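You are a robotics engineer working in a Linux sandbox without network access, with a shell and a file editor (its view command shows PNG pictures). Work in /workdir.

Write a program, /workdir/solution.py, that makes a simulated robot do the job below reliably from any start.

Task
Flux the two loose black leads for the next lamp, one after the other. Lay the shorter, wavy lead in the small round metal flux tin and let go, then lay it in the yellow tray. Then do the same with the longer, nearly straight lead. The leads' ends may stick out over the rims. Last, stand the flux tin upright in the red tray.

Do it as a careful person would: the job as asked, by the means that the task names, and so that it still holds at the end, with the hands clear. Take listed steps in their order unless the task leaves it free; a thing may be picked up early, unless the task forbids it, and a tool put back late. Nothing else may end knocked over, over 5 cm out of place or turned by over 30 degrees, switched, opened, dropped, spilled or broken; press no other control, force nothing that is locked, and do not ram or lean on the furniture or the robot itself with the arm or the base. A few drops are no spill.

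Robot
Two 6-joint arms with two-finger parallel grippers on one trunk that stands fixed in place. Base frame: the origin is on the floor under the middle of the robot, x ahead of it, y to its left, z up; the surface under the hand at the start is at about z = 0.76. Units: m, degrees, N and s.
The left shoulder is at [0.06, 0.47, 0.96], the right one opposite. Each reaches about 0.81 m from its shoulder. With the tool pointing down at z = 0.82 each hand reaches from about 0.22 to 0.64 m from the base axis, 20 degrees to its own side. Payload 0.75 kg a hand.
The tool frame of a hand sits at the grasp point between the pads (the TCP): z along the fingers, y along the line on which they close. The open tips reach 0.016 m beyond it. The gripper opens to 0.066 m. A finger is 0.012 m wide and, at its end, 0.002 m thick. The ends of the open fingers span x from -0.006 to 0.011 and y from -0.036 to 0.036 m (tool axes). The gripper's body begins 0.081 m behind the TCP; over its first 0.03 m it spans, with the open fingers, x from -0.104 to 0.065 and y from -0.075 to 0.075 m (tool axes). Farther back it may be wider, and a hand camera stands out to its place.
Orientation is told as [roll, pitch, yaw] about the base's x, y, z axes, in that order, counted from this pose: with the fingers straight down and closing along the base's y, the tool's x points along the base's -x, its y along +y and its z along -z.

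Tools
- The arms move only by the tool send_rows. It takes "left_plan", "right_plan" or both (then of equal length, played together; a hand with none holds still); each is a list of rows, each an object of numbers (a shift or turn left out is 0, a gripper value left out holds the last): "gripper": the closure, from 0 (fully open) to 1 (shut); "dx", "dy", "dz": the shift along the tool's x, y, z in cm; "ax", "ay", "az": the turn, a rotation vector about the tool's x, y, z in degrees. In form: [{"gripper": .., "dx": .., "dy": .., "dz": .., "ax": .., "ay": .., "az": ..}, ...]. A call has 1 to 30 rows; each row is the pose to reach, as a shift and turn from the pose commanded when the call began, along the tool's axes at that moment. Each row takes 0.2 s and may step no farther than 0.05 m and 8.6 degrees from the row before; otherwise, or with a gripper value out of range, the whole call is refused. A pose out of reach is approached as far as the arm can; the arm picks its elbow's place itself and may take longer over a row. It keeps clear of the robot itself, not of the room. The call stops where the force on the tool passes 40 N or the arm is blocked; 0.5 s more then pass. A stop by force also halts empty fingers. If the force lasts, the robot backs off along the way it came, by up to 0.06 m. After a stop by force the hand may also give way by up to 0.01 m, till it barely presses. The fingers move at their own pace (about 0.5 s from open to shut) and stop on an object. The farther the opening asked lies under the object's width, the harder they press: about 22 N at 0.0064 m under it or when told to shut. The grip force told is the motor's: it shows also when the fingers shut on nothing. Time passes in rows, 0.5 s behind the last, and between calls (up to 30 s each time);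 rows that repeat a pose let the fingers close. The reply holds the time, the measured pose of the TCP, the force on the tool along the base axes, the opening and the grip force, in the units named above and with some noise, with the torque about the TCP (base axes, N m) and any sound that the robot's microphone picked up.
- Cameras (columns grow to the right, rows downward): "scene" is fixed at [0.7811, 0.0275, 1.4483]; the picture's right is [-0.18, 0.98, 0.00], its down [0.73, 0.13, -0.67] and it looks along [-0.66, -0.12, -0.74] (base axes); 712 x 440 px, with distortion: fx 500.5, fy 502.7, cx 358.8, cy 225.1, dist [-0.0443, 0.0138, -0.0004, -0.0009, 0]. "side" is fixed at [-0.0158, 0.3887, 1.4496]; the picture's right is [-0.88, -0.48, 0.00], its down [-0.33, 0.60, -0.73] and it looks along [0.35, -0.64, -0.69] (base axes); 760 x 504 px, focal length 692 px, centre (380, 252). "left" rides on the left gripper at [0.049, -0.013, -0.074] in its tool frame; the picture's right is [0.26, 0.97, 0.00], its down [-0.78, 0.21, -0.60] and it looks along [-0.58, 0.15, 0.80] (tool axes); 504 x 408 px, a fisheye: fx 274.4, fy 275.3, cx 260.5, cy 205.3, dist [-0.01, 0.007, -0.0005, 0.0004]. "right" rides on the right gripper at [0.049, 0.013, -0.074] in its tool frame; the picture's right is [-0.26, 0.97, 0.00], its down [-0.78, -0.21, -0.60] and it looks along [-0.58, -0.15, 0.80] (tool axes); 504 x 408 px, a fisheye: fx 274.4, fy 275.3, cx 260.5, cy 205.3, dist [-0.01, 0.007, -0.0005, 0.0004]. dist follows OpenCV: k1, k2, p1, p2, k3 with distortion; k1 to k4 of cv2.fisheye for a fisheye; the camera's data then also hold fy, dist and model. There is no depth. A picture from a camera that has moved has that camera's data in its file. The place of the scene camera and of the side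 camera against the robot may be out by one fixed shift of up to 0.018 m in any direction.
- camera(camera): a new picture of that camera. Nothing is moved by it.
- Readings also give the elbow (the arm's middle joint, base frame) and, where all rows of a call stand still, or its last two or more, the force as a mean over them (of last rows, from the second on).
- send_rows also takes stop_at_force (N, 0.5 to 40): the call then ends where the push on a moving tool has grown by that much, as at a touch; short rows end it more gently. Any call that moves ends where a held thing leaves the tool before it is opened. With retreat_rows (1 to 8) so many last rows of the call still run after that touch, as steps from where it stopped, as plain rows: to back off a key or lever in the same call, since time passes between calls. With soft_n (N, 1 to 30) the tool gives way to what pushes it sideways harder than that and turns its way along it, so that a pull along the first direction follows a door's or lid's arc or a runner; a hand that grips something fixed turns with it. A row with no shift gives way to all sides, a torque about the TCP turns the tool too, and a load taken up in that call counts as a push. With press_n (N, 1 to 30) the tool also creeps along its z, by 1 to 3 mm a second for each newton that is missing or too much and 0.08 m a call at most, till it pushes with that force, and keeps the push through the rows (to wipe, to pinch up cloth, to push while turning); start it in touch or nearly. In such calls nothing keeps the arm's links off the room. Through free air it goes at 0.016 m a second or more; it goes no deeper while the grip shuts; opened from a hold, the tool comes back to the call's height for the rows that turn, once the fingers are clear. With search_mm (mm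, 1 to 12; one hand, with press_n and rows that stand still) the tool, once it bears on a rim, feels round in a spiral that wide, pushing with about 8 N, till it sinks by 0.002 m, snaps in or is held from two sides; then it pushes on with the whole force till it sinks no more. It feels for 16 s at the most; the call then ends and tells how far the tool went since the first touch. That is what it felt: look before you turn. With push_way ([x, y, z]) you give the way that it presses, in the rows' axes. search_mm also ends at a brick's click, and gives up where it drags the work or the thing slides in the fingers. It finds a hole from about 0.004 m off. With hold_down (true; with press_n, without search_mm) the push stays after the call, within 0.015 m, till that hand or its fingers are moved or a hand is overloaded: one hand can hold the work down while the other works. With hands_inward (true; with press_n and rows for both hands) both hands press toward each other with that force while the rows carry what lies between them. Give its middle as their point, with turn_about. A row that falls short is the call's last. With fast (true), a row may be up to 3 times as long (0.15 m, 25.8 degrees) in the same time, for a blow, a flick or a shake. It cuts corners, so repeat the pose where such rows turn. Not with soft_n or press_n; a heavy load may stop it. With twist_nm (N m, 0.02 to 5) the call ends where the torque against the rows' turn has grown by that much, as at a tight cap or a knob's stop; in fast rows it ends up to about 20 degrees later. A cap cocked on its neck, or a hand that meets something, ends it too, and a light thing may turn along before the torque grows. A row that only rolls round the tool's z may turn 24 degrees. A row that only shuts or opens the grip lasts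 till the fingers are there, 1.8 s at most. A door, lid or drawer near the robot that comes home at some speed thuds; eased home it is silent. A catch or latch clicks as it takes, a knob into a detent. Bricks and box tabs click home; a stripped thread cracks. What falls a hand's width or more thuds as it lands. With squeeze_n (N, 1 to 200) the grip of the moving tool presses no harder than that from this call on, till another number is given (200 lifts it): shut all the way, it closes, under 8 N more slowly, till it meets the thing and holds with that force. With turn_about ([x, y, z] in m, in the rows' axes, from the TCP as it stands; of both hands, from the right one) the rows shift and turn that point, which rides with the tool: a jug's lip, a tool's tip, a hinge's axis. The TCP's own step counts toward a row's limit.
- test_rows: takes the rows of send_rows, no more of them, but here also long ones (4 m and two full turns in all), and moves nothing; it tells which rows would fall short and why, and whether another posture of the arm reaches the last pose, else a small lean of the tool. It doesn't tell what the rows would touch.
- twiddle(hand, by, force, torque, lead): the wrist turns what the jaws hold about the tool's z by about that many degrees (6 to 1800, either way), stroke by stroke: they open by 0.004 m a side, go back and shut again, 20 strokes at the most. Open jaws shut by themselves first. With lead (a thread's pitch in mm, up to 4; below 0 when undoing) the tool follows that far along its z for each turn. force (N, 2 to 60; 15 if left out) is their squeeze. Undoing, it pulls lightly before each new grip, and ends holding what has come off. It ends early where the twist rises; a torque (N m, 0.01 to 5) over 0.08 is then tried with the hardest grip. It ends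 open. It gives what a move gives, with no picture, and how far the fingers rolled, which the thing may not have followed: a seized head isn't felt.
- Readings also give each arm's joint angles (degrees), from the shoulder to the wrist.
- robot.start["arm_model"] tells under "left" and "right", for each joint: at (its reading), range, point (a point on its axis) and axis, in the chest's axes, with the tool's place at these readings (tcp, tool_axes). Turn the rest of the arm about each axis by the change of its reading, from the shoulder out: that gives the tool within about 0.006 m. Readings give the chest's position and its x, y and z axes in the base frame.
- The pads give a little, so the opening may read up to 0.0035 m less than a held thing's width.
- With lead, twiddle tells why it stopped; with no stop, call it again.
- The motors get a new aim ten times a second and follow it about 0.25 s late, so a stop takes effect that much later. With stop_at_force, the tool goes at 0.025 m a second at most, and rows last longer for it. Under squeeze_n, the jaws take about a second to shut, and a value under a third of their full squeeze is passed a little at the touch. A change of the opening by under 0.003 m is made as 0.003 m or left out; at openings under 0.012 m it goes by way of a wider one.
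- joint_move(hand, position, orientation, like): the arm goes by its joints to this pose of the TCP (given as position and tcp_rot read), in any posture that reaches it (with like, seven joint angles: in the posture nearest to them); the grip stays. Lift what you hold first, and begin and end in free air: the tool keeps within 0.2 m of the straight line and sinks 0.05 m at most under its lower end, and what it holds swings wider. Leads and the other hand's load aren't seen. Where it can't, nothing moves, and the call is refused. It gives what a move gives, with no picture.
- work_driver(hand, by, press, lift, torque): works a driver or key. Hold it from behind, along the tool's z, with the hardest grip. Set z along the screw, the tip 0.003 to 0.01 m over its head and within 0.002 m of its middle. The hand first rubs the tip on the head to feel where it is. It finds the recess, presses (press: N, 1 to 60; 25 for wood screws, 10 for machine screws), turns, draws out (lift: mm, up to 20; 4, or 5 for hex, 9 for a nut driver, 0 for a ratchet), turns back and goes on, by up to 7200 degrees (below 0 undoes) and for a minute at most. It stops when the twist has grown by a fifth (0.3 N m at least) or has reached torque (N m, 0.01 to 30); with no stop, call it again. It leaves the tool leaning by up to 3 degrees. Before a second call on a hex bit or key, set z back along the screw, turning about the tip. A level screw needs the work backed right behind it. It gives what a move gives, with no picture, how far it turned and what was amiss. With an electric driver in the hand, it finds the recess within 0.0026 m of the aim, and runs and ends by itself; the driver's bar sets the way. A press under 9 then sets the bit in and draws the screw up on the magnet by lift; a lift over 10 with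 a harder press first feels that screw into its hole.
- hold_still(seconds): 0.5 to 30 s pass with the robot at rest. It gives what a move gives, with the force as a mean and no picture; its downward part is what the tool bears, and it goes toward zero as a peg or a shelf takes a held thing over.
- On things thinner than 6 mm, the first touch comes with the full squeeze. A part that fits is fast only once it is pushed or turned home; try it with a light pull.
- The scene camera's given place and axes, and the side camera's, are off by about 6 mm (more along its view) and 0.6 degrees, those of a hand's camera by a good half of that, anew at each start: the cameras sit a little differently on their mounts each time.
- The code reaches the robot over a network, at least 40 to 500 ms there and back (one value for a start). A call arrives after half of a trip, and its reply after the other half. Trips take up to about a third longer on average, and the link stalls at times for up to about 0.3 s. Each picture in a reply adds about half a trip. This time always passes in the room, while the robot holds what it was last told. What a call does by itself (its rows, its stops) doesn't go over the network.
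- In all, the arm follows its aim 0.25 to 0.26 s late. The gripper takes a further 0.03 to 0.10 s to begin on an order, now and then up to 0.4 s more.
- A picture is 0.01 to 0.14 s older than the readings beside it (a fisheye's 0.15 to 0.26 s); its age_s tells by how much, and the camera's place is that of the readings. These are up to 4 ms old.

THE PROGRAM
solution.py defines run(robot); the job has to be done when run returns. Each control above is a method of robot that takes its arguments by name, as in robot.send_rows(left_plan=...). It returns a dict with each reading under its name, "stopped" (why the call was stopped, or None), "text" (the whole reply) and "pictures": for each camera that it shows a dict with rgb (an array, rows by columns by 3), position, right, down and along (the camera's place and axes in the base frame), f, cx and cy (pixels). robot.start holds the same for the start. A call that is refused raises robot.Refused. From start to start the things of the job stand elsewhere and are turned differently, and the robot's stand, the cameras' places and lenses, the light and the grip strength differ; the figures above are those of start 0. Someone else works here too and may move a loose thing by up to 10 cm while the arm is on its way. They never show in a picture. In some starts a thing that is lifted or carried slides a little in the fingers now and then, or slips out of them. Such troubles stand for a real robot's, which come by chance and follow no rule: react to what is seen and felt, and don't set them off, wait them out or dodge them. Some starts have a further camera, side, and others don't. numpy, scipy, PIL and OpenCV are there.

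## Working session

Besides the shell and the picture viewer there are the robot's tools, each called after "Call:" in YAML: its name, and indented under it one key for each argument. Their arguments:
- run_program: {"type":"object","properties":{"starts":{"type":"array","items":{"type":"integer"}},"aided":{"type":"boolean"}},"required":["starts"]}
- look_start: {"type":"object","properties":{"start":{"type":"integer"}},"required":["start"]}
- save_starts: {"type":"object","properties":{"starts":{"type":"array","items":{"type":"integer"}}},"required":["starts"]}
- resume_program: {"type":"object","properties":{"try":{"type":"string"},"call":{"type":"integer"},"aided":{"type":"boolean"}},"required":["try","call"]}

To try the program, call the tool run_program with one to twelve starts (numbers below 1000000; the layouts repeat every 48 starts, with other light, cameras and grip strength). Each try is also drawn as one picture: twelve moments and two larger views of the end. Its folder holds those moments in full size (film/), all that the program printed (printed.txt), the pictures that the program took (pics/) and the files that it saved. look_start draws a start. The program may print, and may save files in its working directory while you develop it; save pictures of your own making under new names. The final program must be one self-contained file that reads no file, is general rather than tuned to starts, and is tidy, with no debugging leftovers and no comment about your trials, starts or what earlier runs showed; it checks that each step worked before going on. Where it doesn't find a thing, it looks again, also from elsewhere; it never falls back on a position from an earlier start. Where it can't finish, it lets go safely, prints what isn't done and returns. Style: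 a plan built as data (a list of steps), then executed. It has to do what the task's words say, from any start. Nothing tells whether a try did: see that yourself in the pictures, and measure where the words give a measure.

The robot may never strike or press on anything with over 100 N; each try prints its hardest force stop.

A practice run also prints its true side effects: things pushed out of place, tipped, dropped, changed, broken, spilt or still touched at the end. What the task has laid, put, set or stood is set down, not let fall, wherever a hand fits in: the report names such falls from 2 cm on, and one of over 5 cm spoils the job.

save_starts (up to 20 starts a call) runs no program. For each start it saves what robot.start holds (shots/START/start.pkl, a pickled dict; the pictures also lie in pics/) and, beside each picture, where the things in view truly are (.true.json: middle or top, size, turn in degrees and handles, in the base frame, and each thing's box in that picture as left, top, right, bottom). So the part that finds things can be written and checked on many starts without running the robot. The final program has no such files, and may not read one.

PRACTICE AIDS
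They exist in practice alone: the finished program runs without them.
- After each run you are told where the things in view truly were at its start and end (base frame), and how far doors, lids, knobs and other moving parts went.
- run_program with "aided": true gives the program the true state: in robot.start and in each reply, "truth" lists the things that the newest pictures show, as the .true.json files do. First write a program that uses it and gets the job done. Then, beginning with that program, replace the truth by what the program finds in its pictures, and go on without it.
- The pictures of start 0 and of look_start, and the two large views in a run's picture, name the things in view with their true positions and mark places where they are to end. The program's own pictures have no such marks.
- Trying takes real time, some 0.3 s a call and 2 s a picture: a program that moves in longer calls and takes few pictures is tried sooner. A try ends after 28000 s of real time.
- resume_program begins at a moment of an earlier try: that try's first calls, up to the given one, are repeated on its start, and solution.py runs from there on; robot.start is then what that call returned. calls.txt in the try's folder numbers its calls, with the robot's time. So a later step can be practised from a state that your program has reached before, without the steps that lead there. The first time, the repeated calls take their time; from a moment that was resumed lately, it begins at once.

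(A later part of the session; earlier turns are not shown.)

```bash
cd /workdir && cat src/c_things.py
```

```text
# ---------------------------------------------------------------- the things, and how they are found

@dataclass
class Sighting:
    pose: Pose
    quality: float
    seen: float

    def worth(self):
        return self.quality + 0.5 * min(self.seen, 0.7)


def box_around(point, half):
    return point[:2] - half, point[:2] + half


class Lead:
    """A stiff black lead: bare end, red cores, sheath, red cores, plug. Its x axis runs along it to the plug."""
    RADIUS = 0.0018
    DIRECTIONS = 12
    GOOD = 0.72
    BITE, ROLLS, STANDS = 0.008, (0, -7, 7, -17, 17, -30, 30), False
    STEREO = True

    def __init__(self, name, course_mm, balance_mm):
        """course_mm: the middle line as it lies on the bench; its second point and the last but two end the sheath."""
        self.name, self.pose, self.witness = name, None, None
        course = np.array(course_mm) / 1000
        knots = np.r_[0, np.cumsum(length(np.diff(course, axis=0)))]
        self.curve = CubicSpline(knots, course)
        self.sheath = np.arange(knots[1], knots[-3], 0.004)
        self.cores = np.array([[0.003, knots[1]], knots[-3:-1]])
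        self.plug = np.linspace(knots[-2] + 0.003, knots[-1] - 0.002, 3)
        along = np.linspace(0, knots[-1], 90)
        self.body = self.curve(along)
        self.radii = np.where(along > knots[-2], 2 * self.RADIUS, self.RADIUS)
        self.beyond = np.vstack([self.curve(end) + np.outer([0.008, 0.012, 0.016], sign * self.curve(end, 1))
                                 for end, sign in ((0, -1), (knots[-1], 1))])
        self.balance = np.array(balance_mm) / 1000
        self.middle = along[length(self.body - self.balance).argmin()]

    def at(self, pose, along):
        """Points and tangents, at distances along the lead."""
        return pose.apply(self.curve(along)), unit(self.curve(along, 1)) @ pose.R.T

    def anchors(self):
        """Where the lead can be pinched, its direction there, the way up, and a cost for the place."""
        along = self.sheath[1:-1]
        bend = length(self.curve(along, 2))
        return *self.at(self.pose, along), UP, ((along - self.middle) / 0.02) ** 2 + bend / 25

    def walls(self, points):
        """How far points lie beside the lead, and its height there, as for a container without an inside."""
        body = self.pose.apply(self.body[::3])
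        distances = length(points[..., None, :2] - body[:, :2])
        top = body[distances.argmin(-1), 2] + 2 * self.RADIUS
        return distances.min(-1), top, top

    def layings(self, hold):
        """Ways to lay the held lead along the base's x axis: attitudes, shifts along it, and costs."""
        hanging = TOOL_DOWN @ hold.R
        level = turn(1, np.degrees(np.arcsin(hanging[2, 0]))) @ turn(2, -heading(hanging[:, 0])) @ hanging
        slope, offset = np.array([(0, 0), (-9, 0), (9, 0), (-11, 0.012), (-11, 0.022), (11, -0.022), (11, -0.032)]).T
        index, roll = combinations(range(len(slope)), (0, -12, 12, -24, 24, -36, 36))
        return turn(1, slope[index]) @ turn(0, roll) @ level, offset[index], abs(slope[index]) / 11

    @staticmethod
    def darkness(line, left, right):
        """How much darker than both its flanks a line is, in the red or the green channel."""
        flank = np.minimum(left, right)[..., :2]
        return ((flank - line[..., :2]) / (flank + 25)).max(-1)

    @staticmethod
    def redness(rgb):
        return (rgb[..., 0] - rgb[..., 1]) / (rgb[..., 0] + rgb[..., 1] + 30)

    @staticmethod
    def scales(view, point):
        """How far from the lead its flanks are taken, and how much of its contrast this camera keeps."""
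        pixel = view.pixel_size(point)
        return max(0.0036, 2.4 * pixel), min(1.0, 0.0011 / pixel)

    def dark_profiles(self, view, points, tangents, offsets, flank=0.0):
        usual, sharpness = self.scales(view, points.mean(0))
        across = view.across(points, tangents)
        colours, seen = zip(*(view.profiles(points, across, np.asarray(offsets) + s * max(usual, flank))
                              for s in (0, -1, 1)))
        return across, self.darkness(*colours) / sharpness, np.all(seen, 0)

    def red_profile(self, view, points, tangents):
        flank, sharpness = self.scales(view, points.mean(0))
        offsets = [-1.5 * flank, 1.5 * flank, -0.0015, 0.0, 0.0015]
        rgb, seen = view.profiles(points, view.across(points, tangents), offsets)
        red = self.redness(rgb)
        return (red[:, 2:].max(1) - red[:, :2].max(1)) / sharpness, seen.all(1)

    def measure(self, view, pose, reach):
        points, tangents = self.at(pose, self.sheath)
        offsets = np.linspace(-reach, reach, 25)
        across, dark, seen = self.dark_profiles(view, points, tangents, offsets)
        found, dark = best_offsets(dark * seen, offsets, reach)
        parts = [(points, across, found, ramp(dark, 0.06, 0.25))]
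        shifts = np.linspace(-2 * reach, 2 * reach, 25)
        for end, sign in ((self.cores[0, 1], -1), (self.cores[1, 0], 1)):
            point, tangent = self.at(pose, np.array([end]))
            (red, seen), (black, also) = (
                self.red_profile(view, point + (shifts + s * sign * 0.002)[:, None] * tangent, tangent) for s in (1, -1))
            found, rise = best_offsets(((ramp(red, 0, 0.3) - ramp(black, 0, 0.3)) * seen * also)[None], shifts, 2 * reach)
            onward = np.cross(unit(point - view.eye), view.across(point, tangent))
            parts.append((point, onward, found * (onward * tangent).sum(), 2 * ramp(rise, 0.15, 0.5)))
        return joined(parts)

    def judge(self, view, pose):
        """How well the picture shows the lead at this pose."""
        near = [-0.0007, 0.0, 0.0007]
        _, dark, seen = self.dark_profiles(view, *self.at(pose, self.sheath), near)
        seen = seen.all(1)
        quality = (ramp(dark.max(1), 0.04, 0.22) * seen).sum() / max(seen.sum(), 8)
        for core in self.cores:
            red, shown = self.red_profile(view, *self.at(pose, np.linspace(*core, 5)[1:-1]))
            quality -= 0.1 * (1 - ramp(red.mean(), 0.02, 0.1)) if shown.all() else 0.04
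        _, dark, shown = self.dark_profiles(view, *self.at(pose, self.plug), [-0.0018, 0.0018], 0.009)
        quality -= 0.1 * (1 - ramp(dark.min(1).mean(), 0.05, 0.25)) if shown.all() else 0.04
        beyond = pose.apply(self.beyond)
        _, dark, shown = self.dark_profiles(view, beyond, np.repeat(beyond[[2, 5]] - beyond[[0, 3]], 3, 0), near)
        quality -= 0.15 * (ramp(dark, 0.06, 0.25) * shown).max(1).mean()
        return quality, seen.mean()

    def refine(self, views, pose, slack, reaches=(0.006, 0.005, 0.004, 0.003, 0.002, 0.002)):
        pose = fit_pose(pose, lambda at, reach: joined(self.measure(v, at, reach) for v in views), reaches, slack)
        poses = [fit_pose(pose, partial(self.measure, view), (0.002, 0.002), (0.002, 0.002, 0.0005, 0.3, 0.3, 0.5))
                 for view in views]
        quality, seen = np.array([self.judge(*pair) for pair in zip(views, poses)]).T
        return Sighting(poses[0], np.average(quality, weights=seen + 1e-6), seen.max())

    def guesses(self, view, box, height, attitudes):
        """The likeliest poses in the box, by matching the lead's shape to dark lines and red spots."""
        plan = Plan(view, box, height, 0.0015, 0.12)
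        flank, sharpness = self.scales(view, plan.middle)
        spread = np.ones((3, 3), np.uint8)
        seen = cv2.erode(plan.seen.astype(np.uint8), np.ones((7, 7), np.uint8)) > 0
        dark = [cv2.dilate(np.where(seen, ramp(self.darkness(*line) / sharpness, 0.04, 0.3), 0.4).astype(np.float32),
                           spread) for line in plan.lines(plan.rgb, 1.2 * flank, self.DIRECTIONS)]
        red = cv2.morphologyEx(self.redness(plan.rgb), cv2.MORPH_TOPHAT, np.ones((7, 7), np.uint8))
        red = cv2.dilate((1.5 * ramp(red / sharpness, 0.03, 0.12) * seen).astype(np.float32), spread, iterations=2)
        along = np.r_[self.sheath[::2], self.cores.mean(1)]
        found = []
        for attitude in attitudes:
            matches = []
            for yaw in range(0, 360, 4):
                pose = Pose(plan.middle, turn(2, yaw) @ attitude)
                points, tangents = self.at(pose, along)
                flat = view.onto(points, height)
                tangents = view.onto(points + 0.001 * tangents, height) - flat
                layers = [dark[i] for i in direction_index(tangents[:-2], self.DIRECTIONS)] + [red, red]
                score, index = peak(plan.total(layers, flat - plan.middle))
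                matches.append((score, Pose(plan.place(index), pose.R)))
            found += [match for i, match in enumerate(matches)
                      if match[0] >= max(matches[i - 1][0], matches[(i + 1) % len(matches)][0])]
        return [pose for _, pose in sorted(found, key=lambda match: -match[0])]

    def find(self, view, box):
        """Looks for the lead lying flat on the bench."""
        guesses = self.guesses(view, box, BENCH + 0.003, [np.eye(3), turn(0, 180)])[:8]
        return max((self.refine([view], guess, (0.02, 0.02, 0.001, 2, 2, 10)) for guess in guesses), key=Sighting.worth)

    def examine(self, views, containers):
        """Looks for the lead near its supposed place: flat on the bench, or else in any attitude."""
        box = box_around(self.pose.p, 0.06)
        flat = self.find(views[0], box)
        if flat.worth() > 1.2 and not self.over(flat.pose, containers):
            return flat
        attitudes = [turn(1, pitch) @ turn(0, roll) for pitch in (0, -18, 18) for roll in range(0, 360, 45)]
        guesses = self.guesses(views[0], box, BENCH + 0.02, attitudes)[:24] + [flat.pose, self.pose]
        free = max((self.refine(views, guess, (0.02, 0.02, 0.01, 15, 15, 15)) for guess in guesses), key=Sighting.worth)
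        if not self.over(free.pose, containers) and flat.worth() > free.worth() - 0.1:
            return flat
        for _ in range(3):
            ray = free.pose.p - views[0].eye
            free.pose = free.pose.shifted(-ray / ray[2] * np.clip(self.gap(free.pose, containers), -0.005, 0.005))
        return free

    def over(self, pose, containers):
        """The containers that the lead lies in or across."""
        return [container for container in containers if container.walls(pose.apply(self.body))[0].min() < -0.008]

    def gap(self, pose, containers):
        """How far the lead seems to float over the rims that it crosses, or else over the ground."""
        points = pose.apply(self.body)
        gaps, ground = [], BENCH
        for container in self.over(pose, containers):
            outside, rim, ground = container.walls(points)
            if outside.max() > 0:
                gaps.append((points[:, 2] - self.radii)[abs(outside) < 0.002].min(initial=np.inf) - rim)
        return min(gaps, default=points[:, 2].mean() - ground - 0.003)

    def follow(self, view):
        """Finds the lead again, very near its known place and at its known height."""
        return self.refine([view], self.pose, (0.01, 0.01, 0.0005, 1, 1, 4), (0.012, 0.009, 0.006, 0.004, 0.003, 0.002))

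    def view_yaws(self):
        return heading(self.pose.R[:, 0]) + np.array([0, 180])

    def lies_in(self, target):
        return target.walls(self.pose.apply(np.array([np.zeros(3), self.balance])))[0].max() < -0.01


class Container:
    """What the tin and the trays have in common."""
    STEREO = False

    def examine(self, views, containers):
        return self.find(views[0], box_around(self.pose.p, 0.06))

    def follow(self, view):
        return self.find(view, box_around(self.pose.p, 0.03))

    def view_yaws(self):
        return np.arange(0, 360, 15)


class Tin(Container):
    """The flux tin: a brown ring round a pale disc of flux. Its origin is the middle of its rim."""
    RADIUS, WALL, HEIGHT, DEPTH = 0.0316, 0.003, 0.023, 0.016
    FLUX_RADIUS, FLUX_DEPTH = 0.0264, 0.01
    GOOD, UPRIGHT = 0.75, np.cos(np.radians(14))
    BITE, ROLLS, STANDS, ROOM = 0.011, (8,), True, 0.003
    OUTWARD = turn(2, np.arange(48) * 7.5)[..., 0]
    ROUND = np.cross(UP, OUTWARD)

    def __init__(self, name):
        self.name, self.pose, self.witness = name, None, None
        self.body = np.vstack([self.RADIUS * self.OUTWARD, self.RADIUS * self.OUTWARD - self.HEIGHT * UP])
        self.radii, self.balance = np.zeros(len(self.body)), np.zeros(3)

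    def anchors(self):
        """Where the wall can be pinched, its direction there, the way up along it, and no extra cost."""
        points = self.pose.apply((self.RADIUS - self.WALL / 2) * self.OUTWARD)
        return points, self.ROUND @ self.pose.R.T, self.pose.R[:, 2], 0.0

    def layings(self, hold):
        """Ways to stand the held tin with the hand toward the base's x axis: attitudes, shifts along it, and costs."""
        offset = np.array([0, -0.01, 0.01, -0.02, 0.02])
        return turn(2, np.full(5, -heading(hold.inverse().apply(FINGERTIP)))), offset, np.zeros(5)

    def walls(self, points):
        """How far points lie outside the wall, the height of its rim, and that of the floor inside it."""
        outside = length((points - self.pose.p)[..., :2]) - self.RADIUS + self.WALL / 2
        return outside, self.pose.p[2], self.pose.p[2] - self.DEPTH

    @staticmethod
    def paler(inside, outside):
        return np.log((inside.min(-1) + 20) / (outside.min(-1) + 20)) / 0.3

    @staticmethod
    def browner(inside, outside):
        """How much warmer than the bench, or less red than a tray, the first colour is."""
        tints = [rgb / (rgb.sum(-1, keepdims=True) + 30) for rgb in (inside, outside)]
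        red, green, blue = np.moveaxis(tints[0] - tints[1], -1, 0)
        return np.maximum(red - blue, (green - red) / 2) / 0.06

    def rings(self, view, pose):
        """The rim's outline and the outline of as much flux as is in sight, each with the contrast across it."""
        eye = pose.inverse().apply(view.eye)
        flux = self.FLUX_RADIUS * self.OUTWARD - self.FLUX_DEPTH * UP
        opening = self.RADIUS - self.WALL
        hidden = length(flux + (eye - flux) * self.FLUX_DEPTH / (eye[2] + self.FLUX_DEPTH)) > opening
        flux[hidden] = opening * self.OUTWARD[hidden]
        return (pose.apply(self.RADIUS * self.OUTWARD), self.browner), (pose.apply(flux), self.paler)

    def edges(self, view, pose, offsets, half):
        """For both rings: points, inward directions, contrasts at offsets along these, and what is in sight."""
        half = max(half, view.pixel_size(pose.p))
        for points, contrast in self.rings(view, pose):
            inward = view.across(points, self.ROUND @ pose.R.T)
            (inside, seen), (outside, also) = (view.profiles(points, inward, offsets + s * half) for s in (1, -1))
            yield points, inward, contrast(inside, outside) * seen * also, (seen & also).all(1)

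    def measure(self, view, pose, reach):
        offsets = np.linspace(-reach, reach, 25)
        parts = []
        for weight, (points, inward, contrast, _) in zip((1.0, 0.6), self.edges(view, pose, offsets, 0.0008)):
            found, contrast = best_offsets(contrast / np.maximum(contrast.max(1, keepdims=True), 1), offsets, reach)
            parts.append((points, inward, found, weight * ramp(contrast, 0.15, 0.8)))
        return joined(parts)

    def judge(self, view, pose):
        """How well the picture shows both rings, and cream-coloured flux within them."""
        (_, _, rim, seen), (edge, _, flux, also) = self.edges(view, pose, np.array([-0.0005, 0.0005]), 0.0016)
        quality = sum(weight * (ramp(contrast.max(1), 0.2, 0.7) * shown).sum() / max(shown.sum(), 12)
                      for weight, contrast, shown in ((0.6, rim, seen), (0.4, flux, also)))
        rgb, shown = view.colours(edge.mean(0) + (edge - edge.mean(0)) * np.array([0.2, 0.5, 0.8])[:, None, None])
        if shown.sum() < 20:
            return 0.0, seen.mean()
        rgb = np.median(rgb[shown], 0)
        return quality - 0.5 * ramp(np.ptp(rgb) / (rgb.max() + 1), 0.4, 0.55), seen.mean()

    def refine(self, view, pose, slack):
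        pose = fit_pose(pose, partial(self.measure, view), (0.008, 0.006, 0.004, 0.003, 0.002, 0.0015, 0.001), slack)
        return Sighting(pose, *self.judge(view, pose))

    def guesses(self, view, box):
        """The places in the box that look most like the middle of the two rings."""
        plan = Plan(view, box, BENCH + self.HEIGHT, 0.0015, 0.04)
        rgb = cv2.blur(plan.rgb, (3, 3))
        scores = np.zeros(plan.size, np.float32)
        for way in self.OUTWARD[::3, :2] / plan.cell:
            for contrast, *radii in ((self.paler, 0.014, 0.029), (self.browner, 0.027, 0.037)):
                inside, outside = (np.round(radius * way).astype(int) for radius in radii)
                scores += np.where(plan.inner(plan.seen, inside) & plan.inner(plan.seen, outside),
                                   ramp(contrast(plan.inner(rgb, inside), plan.inner(rgb, outside)), 0.1, 1.0), 0.4)
        scores = cv2.GaussianBlur(scores, (0, 0), 1.5)
        for _ in range(8):
            _, index = peak(scores)
            cv2.circle(scores, (int(index[1]), int(index[0])), 6, 0, -1)
            yield plan.place(index)

    def find(self, view, box):
        """Looks for the tin standing upright."""
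        return max((self.refine(view, Pose(place, np.eye(3)), (0.02, 0.02, 0.0003, 0.3, 0.3, 0.01))
                    for place in self.guesses(view, box)), key=Sighting.worth)

    def examine(self, views, containers):
        """Looks for the tin near its supposed place: upright, or else leaning on something."""
        upright = super().examine(views, containers)
        leans = [np.eye(3)] + [spin(25 * axis) for axis in self.OUTWARD[::8]]
        place = views[0].onto(upright.pose.p, BENCH + self.HEIGHT + 0.012)
        free = max((self.refine(views[0], Pose(place, lean), (0.02, 0.02, 0.02, 20, 20, 0.01)) for lean in leans),
                   key=Sighting.worth)
        return free if free.pose.R[2, 2] < self.UPRIGHT and free.quality > upright.quality + 0.05 else upright

    def follow(self, view):
        if self.pose.R[2, 2] > self.UPRIGHT:
            return super().follow(view)
        return self.refine(view, self.pose, (0.01, 0.01, 0.0005, 1, 1, 0.01))

    def lies_in(self, target):
        return self.pose.R[2, 2] > self.UPRIGHT and target.walls(self.pose.apply(self.body))[0].max() < 0.002


class Tray(Container):
    """A coloured tray. Its origin is the middle of its rim, and its x axis runs along its long side."""
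    HALF, HEIGHT, DEPTH = np.array([0.07, 0.05]), 0.028, 0.025
    GOOD = 0.55
    ROOM = 0.025

    def __init__(self, name, hue):
        self.name, self.hue, self.pose, self.witness = name, hue, None, None

    def walls(self, points):
        """How far points lie outside the wall, the height of its rim, and that of the floor inside it."""
        over = abs(((points - self.pose.p) @ self.pose.R)[..., :2]) - (self.HALF - 0.002)
        return length(np.maximum(over, 0)) + np.minimum(over.max(-1), 0), self.pose.p[2], self.pose.p[2] - self.DEPTH

    def outline(self, view, pose):
        """The tray's corners, as seen on the plane of its rim, from its middle."""
        corners = np.array(list(product((-1, 1), (-1, 1))))
        rim = np.c_[corners * self.HALF, np.zeros(4)]
        foot = np.c_[corners * (self.HALF - 0.005), np.full(4, -self.HEIGHT)]
        return (view.onto(pose.apply(np.vstack([rim, foot])), pose.p[2]) - pose.p)[:, :2]

    def match(self, view, box, cell, yaws, expected):
        plan = Plan(view, box, BENCH + self.HEIGHT, cell, 0.13)
        hue, saturation, value = cv2.split(cv2.cvtColor(plan.rgb / 255, cv2.COLOR_RGB2HSV))
        coloured = (abs(wrap(hue - self.hue)) < 18) & (saturation > 0.27) & (value > 0.15)
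        votes = (np.where(coloured, 1.0, np.where(value < 0.25, -0.3, -1.0)) * plan.seen).astype(np.float32)
        x, y = np.indices(plan.size)
        best = (-np.inf,)
        for yaw in yaws:
            corners = self.outline(view, Pose(plan.middle, turn(2, yaw))) / cell + plan.margin
            shape = np.zeros((2 * plan.margin + 1,) * 2, np.float32)
            cv2.fillConvexPoly(shape, cv2.convexHull((16 * corners[:, ::-1]).round().astype(np.int32)), 1.0, shift=4)
            scores = cv2.matchTemplate(votes, shape, cv2.TM_CCORR)[:plan.size[0], :plan.size[1]] / shape.sum()
            if expected is not None:
                away = np.hypot(plan.low[0] + cell * x - expected.p[0], plan.low[1] + cell * y - expected.p[1])
                scores -= 0.5 * np.minimum(away, 0.04) + 0.0005 * abs(wrap(yaw - heading(expected.R[:, 0]), 180))
            score, index = peak(scores)
            if score > best[0]:
                best = score, index, yaw, shape
        _, (i, j), yaw, shape = best
        seen, coloured = (layer[i:i + len(shape), j:j + len(shape)] for layer in (plan.seen, coloured & plan.seen))
        around = (cv2.dilate(shape, np.ones((3, 3)), iterations=int(0.012 / cell)) - shape) * seen
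        quality = (coloured * shape).sum() / ((seen * shape).sum() + 1) - (coloured * around).sum() / (around.sum() + 1)
        return Sighting(Pose(plan.place((i, j)), turn(2, yaw)), quality, (seen * shape).sum() / shape.sum())

    def find(self, view, box):
        pose = self.match(view, box, 0.003, range(0, 180, 6), self.pose).pose
        for half, cell, yaws in ((0.03, 0.002, np.arange(-24, 25, 3)), (0.006, 0.001, np.arange(-3, 3.1))):
            sighting = self.match(view, box_around(pose.p, half), cell, heading(pose.R[:, 0]) + yaws, self.pose)
            pose = sighting.pose
        return sighting


class FarCorners:
    """The bench's corners beyond the work, where tall equipment may stand."""
    X, Y, TOP = 0.425, 0.405, 0.915

    @classmethod
    def walls(cls, points):
        return np.maximum(cls.X - points[..., 0], cls.Y - abs(points[..., 1])), cls.TOP, cls.TOP


@dataclass
class FreeSpot:
    """A place on the bench to put a thing down for a while."""
    pose: Pose
    ROOM = 0.02
```

```bash
cd /workdir && cat src/d_arm.py src/e_choose.py
```

```text
# ---------------------------------------------------------------- the arms

class Arm:
    """One arm. Its soft joints sag and stop short of their aim, and every move makes up for that."""
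    LINKS = (0.3059, 0.3, 0.2)
    LONGEST_REACH, LOWEST_SHOULDER = 0.574, 68.0
    JOINT_LIMITS = np.array([170.0, 100.0, 170.0, 100.0, 120.0, 170.0])
    PLAY = np.array([0.13, 1.1, 0.42, 0.1, 0.25, 0.22])
    OPEN = 0.066

    def __init__(self, robot, side):
        self.robot, self.side = robot, side
        outward = 1 if side == "left" else -1
        self.shoulder = np.array([0.06, 0.47 * outward, 0.96])
        self.parking = Pose(np.array([0.3, 0.35 * outward, 1.0]), TOOL_DOWN)
        self.read(robot.start)
        self.command = self.pose
        self.lag = {1: -self.PLAY.copy(), -1: self.PLAY.copy()}
        self.eye_shift = camera_shift(robot.start["pictures"][side], self.pose, self.width)

    def read(self, reply):
        attitude = Rotation.from_euler("xyz", reply[f"{self.side}_tcp_rot"], degrees=True).as_matrix()
        self.pose = Pose(np.array(reply[f"{self.side}_position"]), attitude @ TOOL_DOWN)
        self.push = reply[f"{self.side}_wrist_force"][2]
        self.width = reply[f"{self.side}_width"]

    def view_of(self, picture):
        view = View(picture)
        view.eye += self.pose.R @ self.eye_shift
        for side in (-1, 1):
            view.hide(self.pose.apply(on_finger(np.vstack([FINGER_OUTLINE, FINGER_CORNERS]), side, self.width)))
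        return view

    def look(self):
        return self.view_of(self.robot.camera(camera=self.side)["pictures"][self.side])

    def wrist(self, pose):
        """The wrist's heading, distance and height from the shoulder."""
        wrist = pose.p - self.LINKS[2] * pose.R[..., 2] - self.shoulder
        return heading(wrist), length(wrist[..., :2]), wrist[..., 2]

    def joints(self, pose):
        upper, fore, _ = self.LINKS
        swing, out, up = self.wrist(pose)
        elbow = np.arccos(np.clip((out ** 2 + up ** 2 - upper ** 2 - fore ** 2) / (2 * upper * fore), -1, 1))
        lift = np.arctan2(out, up) - np.arctan2(fore * np.sin(elbow), upper + fore * np.cos(elbow))
        m = (turn(2, swing) @ turn(1, np.degrees(lift + elbow))).swapaxes(-1, -2) @ pose.R
        return np.stack([swing, *np.degrees([lift, elbow, np.arctan2(m[..., 1, 2], m[..., 0, 2]),
                                             np.arccos(np.clip(m[..., 2, 2], -1, 1)),
                                             np.arctan2(m[..., 2, 1], -m[..., 2, 0])])], -1)

    def forward(self, q):
        upper = turn(2, q[0]) @ turn(1, q[1])
        fore = upper @ turn(1, q[2])
        hand = fore @ turn(2, q[3]) @ turn(1, q[4]) @ turn(2, q[5])
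        return Pose(self.shoulder + np.dot(self.LINKS, [upper[:, 2], fore[:, 2], hand[:, 2]]), hand)

    def spare_reach(self, pose):
        upper, fore, _ = self.LINKS
        _, out, up = self.wrist(pose)
        elbow = upper * turn(1, self.LOWEST_SHOULDER)[:, 2]
        farthest = np.minimum(elbow[0] + np.sqrt(fore ** 2 - np.clip(up - elbow[2], -fore, 0) ** 2),
                              np.sqrt(np.maximum(self.LONGEST_REACH ** 2 - up ** 2, 0)))
        return farthest - out

    def within_reach(self, pose):
        return pose.shifted(min(self.spare_reach(pose), 0) * turn(2, self.wrist(pose)[0])[:, 0])

    def strain(self, poses):
        """The cost of poses: for leaning, for nearing the arm's limits and for turning the hand to get there."""
        q, spare = self.joints(poses), self.spare_reach(poses)
        lean = np.degrees(np.arccos(np.clip(-poses.R[..., 2, 2], -1, 1)))
        beyond = (spare < 0) | (abs(q) > self.JOINT_LIMITS).any(-1) | (q[..., 4] < 15) | (lean > 46)
        return (IMPOSSIBLE * beyond + (lean / 15) ** 2 + 6 * ramp(-spare, -0.03, 0) ** 2
                + 3 * ramp(abs(q[..., 5]), 145, 170) + abs(q[..., 5] - self.joints(self.pose)[5]) / 120)

    def sag(self, pose):
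        return np.array([0, max(0, 4 * (self.wrist(pose)[1] - 0.34)), 0, 0, 0, 0])

    def send(self, poses, opening=None):
        for first in range(0, len(poses), 30):
            rows = []
            for pose in poses[first:first + 30]:
                step = self.command.inverse() @ pose
                rows.append(dict(zip(("dx", "dy", "dz", "ax", "ay", "az"), np.r_[100 * step.p, spin_of(step.R)].tolist())))
                if opening is not None:
                    rows[-1]["gripper"] = 1 - opening / self.OPEN
            reply = self.robot.send_rows(**{f"{self.side}_plan": rows})
            self.read(reply)
            self.command = self.pose if reply["stopped"] else pose
            if reply["stopped"]:
                raise Failed(f"the {self.side} arm was stopped: {reply['stopped']}")

    def way(self, start, goal, stride=1.0):
        """Poses on the straight line to a goal; the hand turns the way round that its wrist allows."""
        change = self.joints(goal) - self.joints(start)
        twist = change[0] - change[5]
        twist += wrap(heading(goal.R[:, 1]) - heading(start.R[:, 1]) - twist)
        tilt = spin_of(turn(2, -twist) @ goal.R @ start.R.T)
        count = int(np.ceil(max(length(goal.p - start.p) / 0.02, np.hypot(twist, length(tilt)) / 5) / stride - 1e-6))
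        return [Pose(start.p + part * (goal.p - start.p), turn(2, part * twist) @ spin(part * tilt) @ start.R)
                for part in np.arange(1, count + 1) / max(count, 1)]

    def follow(self, way, opening=None):
        """Goes through the poses, each joint's aim leading it by its lag, and learns these lags."""
        first = q = self.joints(self.pose)
        lead, direction, aims = wrap(self.joints(self.command) - q), np.zeros(6), []
        for pose in map(self.within_reach, way or [self.pose]):
            change = wrap(self.joints(pose) - q)
            q = q + change
            direction = np.where(abs(change) > 0.02, np.sign(change), direction)
            lead = np.where(direction == 0, lead, -self.sag(pose) - np.where(direction > 0, self.lag[1], self.lag[-1]))
            aims.append(self.forward(q + lead))
        self.send(aims + 2 * aims[-1:], opening)
        error = np.clip(wrap(self.joints(self.pose) - q), -0.6, 0.6) * (direction * (q - first) > 0.1)
        for sign in (1, -1):
            self.lag[sign] += error * np.where(direction == sign, 0.6, 0.3)

    def move(self, *goals, opening=None):
        legs = zip((self.pose, *goals), goals)
        self.follow([pose for start, goal in legs for pose in self.way(start, goal)], opening)

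    def grip(self, opening):
        self.send([self.command] * 4, opening)

    def sink(self, depth):
        """Goes on downward in small steps, and tells whether a touch ended that early."""
        end, free_push, held_back = self.pose.p[2] - depth, self.push, 0.0
        while self.pose.p[2] > end + 0.0007:
            before = self.pose.p[2]
            step = min(0.002, before - end + 0.0003)
            self.send([self.command.raised(-step)] * 2)
            held_back = max(0.0, held_back + step - (before - self.pose.p[2]) - 0.0003)
            if self.push > free_push + 3 or held_back > 0.002:
                self.relax()
                return True
            free_push = min(self.push, free_push + 0.5)
        return False

    def relax(self):
        """Stops pressing without moving away, by aiming at the middle of the joints' play."""
        self.send([self.forward(self.joints(self.pose) - self.sag(self.pose) - (self.lag[1] + self.lag[-1]) / 2)] * 2)

    def park(self):
        if length(self.pose.p - self.parking.p) > 0.03:
            self.move(self.parking, opening=self.OPEN)


# ---------------------------------------------------------------- choosing where the hand goes

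HAND_BODY = np.array([[-0.104, -0.035, -0.081], [-0.104, 0.035, -0.081], [0.065, -0.03, -0.074], [0.065, 0.03, -0.074],
                      [-0.04, -0.075, -0.081], [-0.04, 0.075, -0.081], [0.02, -0.075, -0.081], [0.02, 0.075, -0.081]])
FINGER = np.vstack([FINGERTIP * [1, 0, 1], FINGERTIP + [0, 0.002, 0]] + [
    FINGERTIP + [x, min(0.002 + 0.5 * up, 0.03), -up]
    for up in (0.004, 0.009, 0.015, 0.022, 0.03, 0.04, 0.056, 0.072)
    for x in np.linspace(-0.005 - 0.38 * up, 0.005 + 0.17 * up, 3)])
NARROW, WIDE = 0.014, 0.022
NEAR, FAR = 0.003, 0.008
SIDESTEP = 0.022


def fingers(opening):
    return np.vstack([on_finger(FINGER, side, opening) for side in (-1, 1)])


def rise_needed(points, obstacles, margin, radii=0.0):
    """How far sets of points have to rise to clear the fixed things and the obstacles."""
    top = np.where(points[..., 0] < PLATE_EDGE + margin, PLATE_TOP, BENCH)
    for obstacle in (FarCorners, *obstacles):
        outside, rim, floor = obstacle.walls(points)
        top = np.maximum(top, np.where(outside > margin, BENCH, np.where(outside > -margin, rim, floor)))
    return (top + radii - points[..., 2]).max(-1)


def pose_cost(arm, poses):
    """The arm's strain, and a cost for bringing the hand's body low, above all where tall equipment may stand."""
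    x, y, z = np.moveaxis(poses.apply(HAND_BODY), -1, 0)
    room = (z - np.where(x < PLATE_EDGE + 0.02, PLATE_TOP, BENCH + 0.035)).min(-1)
    astray = np.maximum(ramp(x, 0.55, 0.62) * ramp(-z, -0.88, -0.82), ramp(abs(y), 0.36, 0.43) * ramp(-z, -0.94, -0.9))
    return arm.strain(poses) + IMPOSSIBLE * (room < 0.008) + 5 * ramp(-room, -0.025, -0.008) + 12 * astray.max(-1)


@dataclass
class Choice:
    cost: float
    arm: Arm = None
    tool: Pose = None
    opening: float = 0.0
    grounded: bool = False


def best_viewpoint(arm, point, yaws, height):
    """A pose from which the hand's camera sees all round a point, with the fingers at that height over it."""
    yaw, lean = combinations(yaws, (0, 10, 20, 30, 40))
    outward = turn(2, heading(point - arm.shoulder))
    attitudes = outward @ turn(1, -lean) @ outward.T @ turn(2, yaw) @ TOOL_DOWN
    poses = Pose(point - attitudes @ (FINGERTIP + [-0.025, 0, height]), attitudes)
    outline = np.vstack([fingers(Arm.OPEN + 2 * SIDESTEP), HAND_BODY])
    rise = np.maximum(rise_needed(poses.apply(outline), [], 0.02) + 0.015, 0)
    poses = poses.raised(rise)
    cost = pose_cost(arm, poses) + 50 * rise
    return Choice(cost.min(), arm, poses[cost.argmin()])


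def possible_grips(arm, thing, obstacles):
    """For each way of leaning the hand, the best place to pinch the thing; the cheapest first."""
    anchors, tangents, up, anchor_cost = thing.anchors()
    sideways = unit(np.cross(up, tangents))
    frames = np.stack([np.cross(sideways, up), sideways, np.broadcast_to(up, sideways.shape)], -1)
    choices = []
    for pitch, roll, flip in product(range(-30, 31, 10), thing.ROLLS, (1, -1)):
        z = -(frames @ turn(0, roll) @ turn(1, pitch))[..., 2]
        y = flip * unit(np.cross(z, tangents))
        attitudes = np.stack([np.cross(y, z), y, z], -1)
        deepest = Pose(anchors + thing.BITE * z - attitudes @ FINGERTIP, attitudes)
        options = []
        for opening, opening_cost in ((WIDE, 0), (NARROW, 3)):
            points = deepest.apply(fingers(opening))
            near, far = (rise_needed(points, obstacles, margin) for margin in (NEAR, FAR))
            poses = deepest.raised(np.clip(near, 0, thing.BITE))
            cost = (pose_cost(arm, poses) + anchor_cost + opening_cost + 8 * (z * tangents).sum(-1) ** 2
                    + 30 * ramp(near - thing.BITE, -0.0012, 0.001) + 1000 * np.maximum(near - thing.BITE, 0)
                    + 5 * ramp(far - thing.BITE, -0.0012, 0.001))
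            best = cost.argmin()
            options.append(Choice(cost[best], arm, poses[best], opening, near[best] > -0.003))
        choices.append(min(options, key=lambda choice: choice.cost))
    return choices


def best_release(arm, thing, hold, target, obstacles):
    """Where to open the hand, so that the held thing lies as deep and as centrally in the target as it can."""
    attitudes, offsets, cost = thing.layings(hold)
    index, yaw = combinations(range(len(cost)), range(0, 360, 10))
    attitudes, offsets = turn(2, yaw) @ attitudes[index], offsets[index]
    lying = Pose(target.pose.p + offsets[:, None] * turn(2, yaw)[..., 0] - attitudes @ thing.balance, attitudes)
    cost = cost[index] + (offsets / target.ROOM) ** 2
    keep = arm.strain((lying @ hold.inverse()).raised(0.02)) + cost < IMPOSSIBLE
    if not keep.any():
        return Choice(IMPOSSIBLE)
    lying, cost = lying[keep], cost[keep]
    tools = lying @ hold.inverse()
    body, tips = lying.apply(thing.body[::2]), tools.apply(fingers(NARROW))
    near, far = (np.maximum(rise_needed(body, obstacles, margin, thing.radii[::2]),
                            rise_needed(tips, obstacles, margin, NEAR)) for margin in (NEAR, FAR))
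    others = [obstacle for obstacle in obstacles if obstacle is not target]
    crowded = rise_needed(body * [1, 1, 0], others, 0.015) > BENCH
    tools = tools.raised(near)
    cost += pose_cost(arm, tools) + 150 * (near + far + 0.1) + 2 * crowded + 6 * ramp(-body[..., 0].min(-1), -0.25, -0.2)
    best = cost.argmin()
    tool = tools[best]
    roomy = rise_needed(tool.apply(fingers(WIDE)), obstacles, FAR) < 0
    return Choice(cost[best], arm, tool, WIDE if roomy else NARROW, thing.STANDS)


def best_grip(arms, thing, target, obstacles):
    """The grip that is best for both taking the thing and laying it in the target."""
    best = Choice(IMPOSSIBLE)
    for grip in sorted((grip for arm in arms for grip in possible_grips(arm, thing, obstacles)), key=lambda g: g.cost):
        if grip.cost + 8 > best.cost:
            break
        grip.cost += best_release(grip.arm, thing, grip.tool.inverse() @ thing.pose, target, obstacles).cost
        best = min(best, grip, key=lambda choice: choice.cost)
    return best
```

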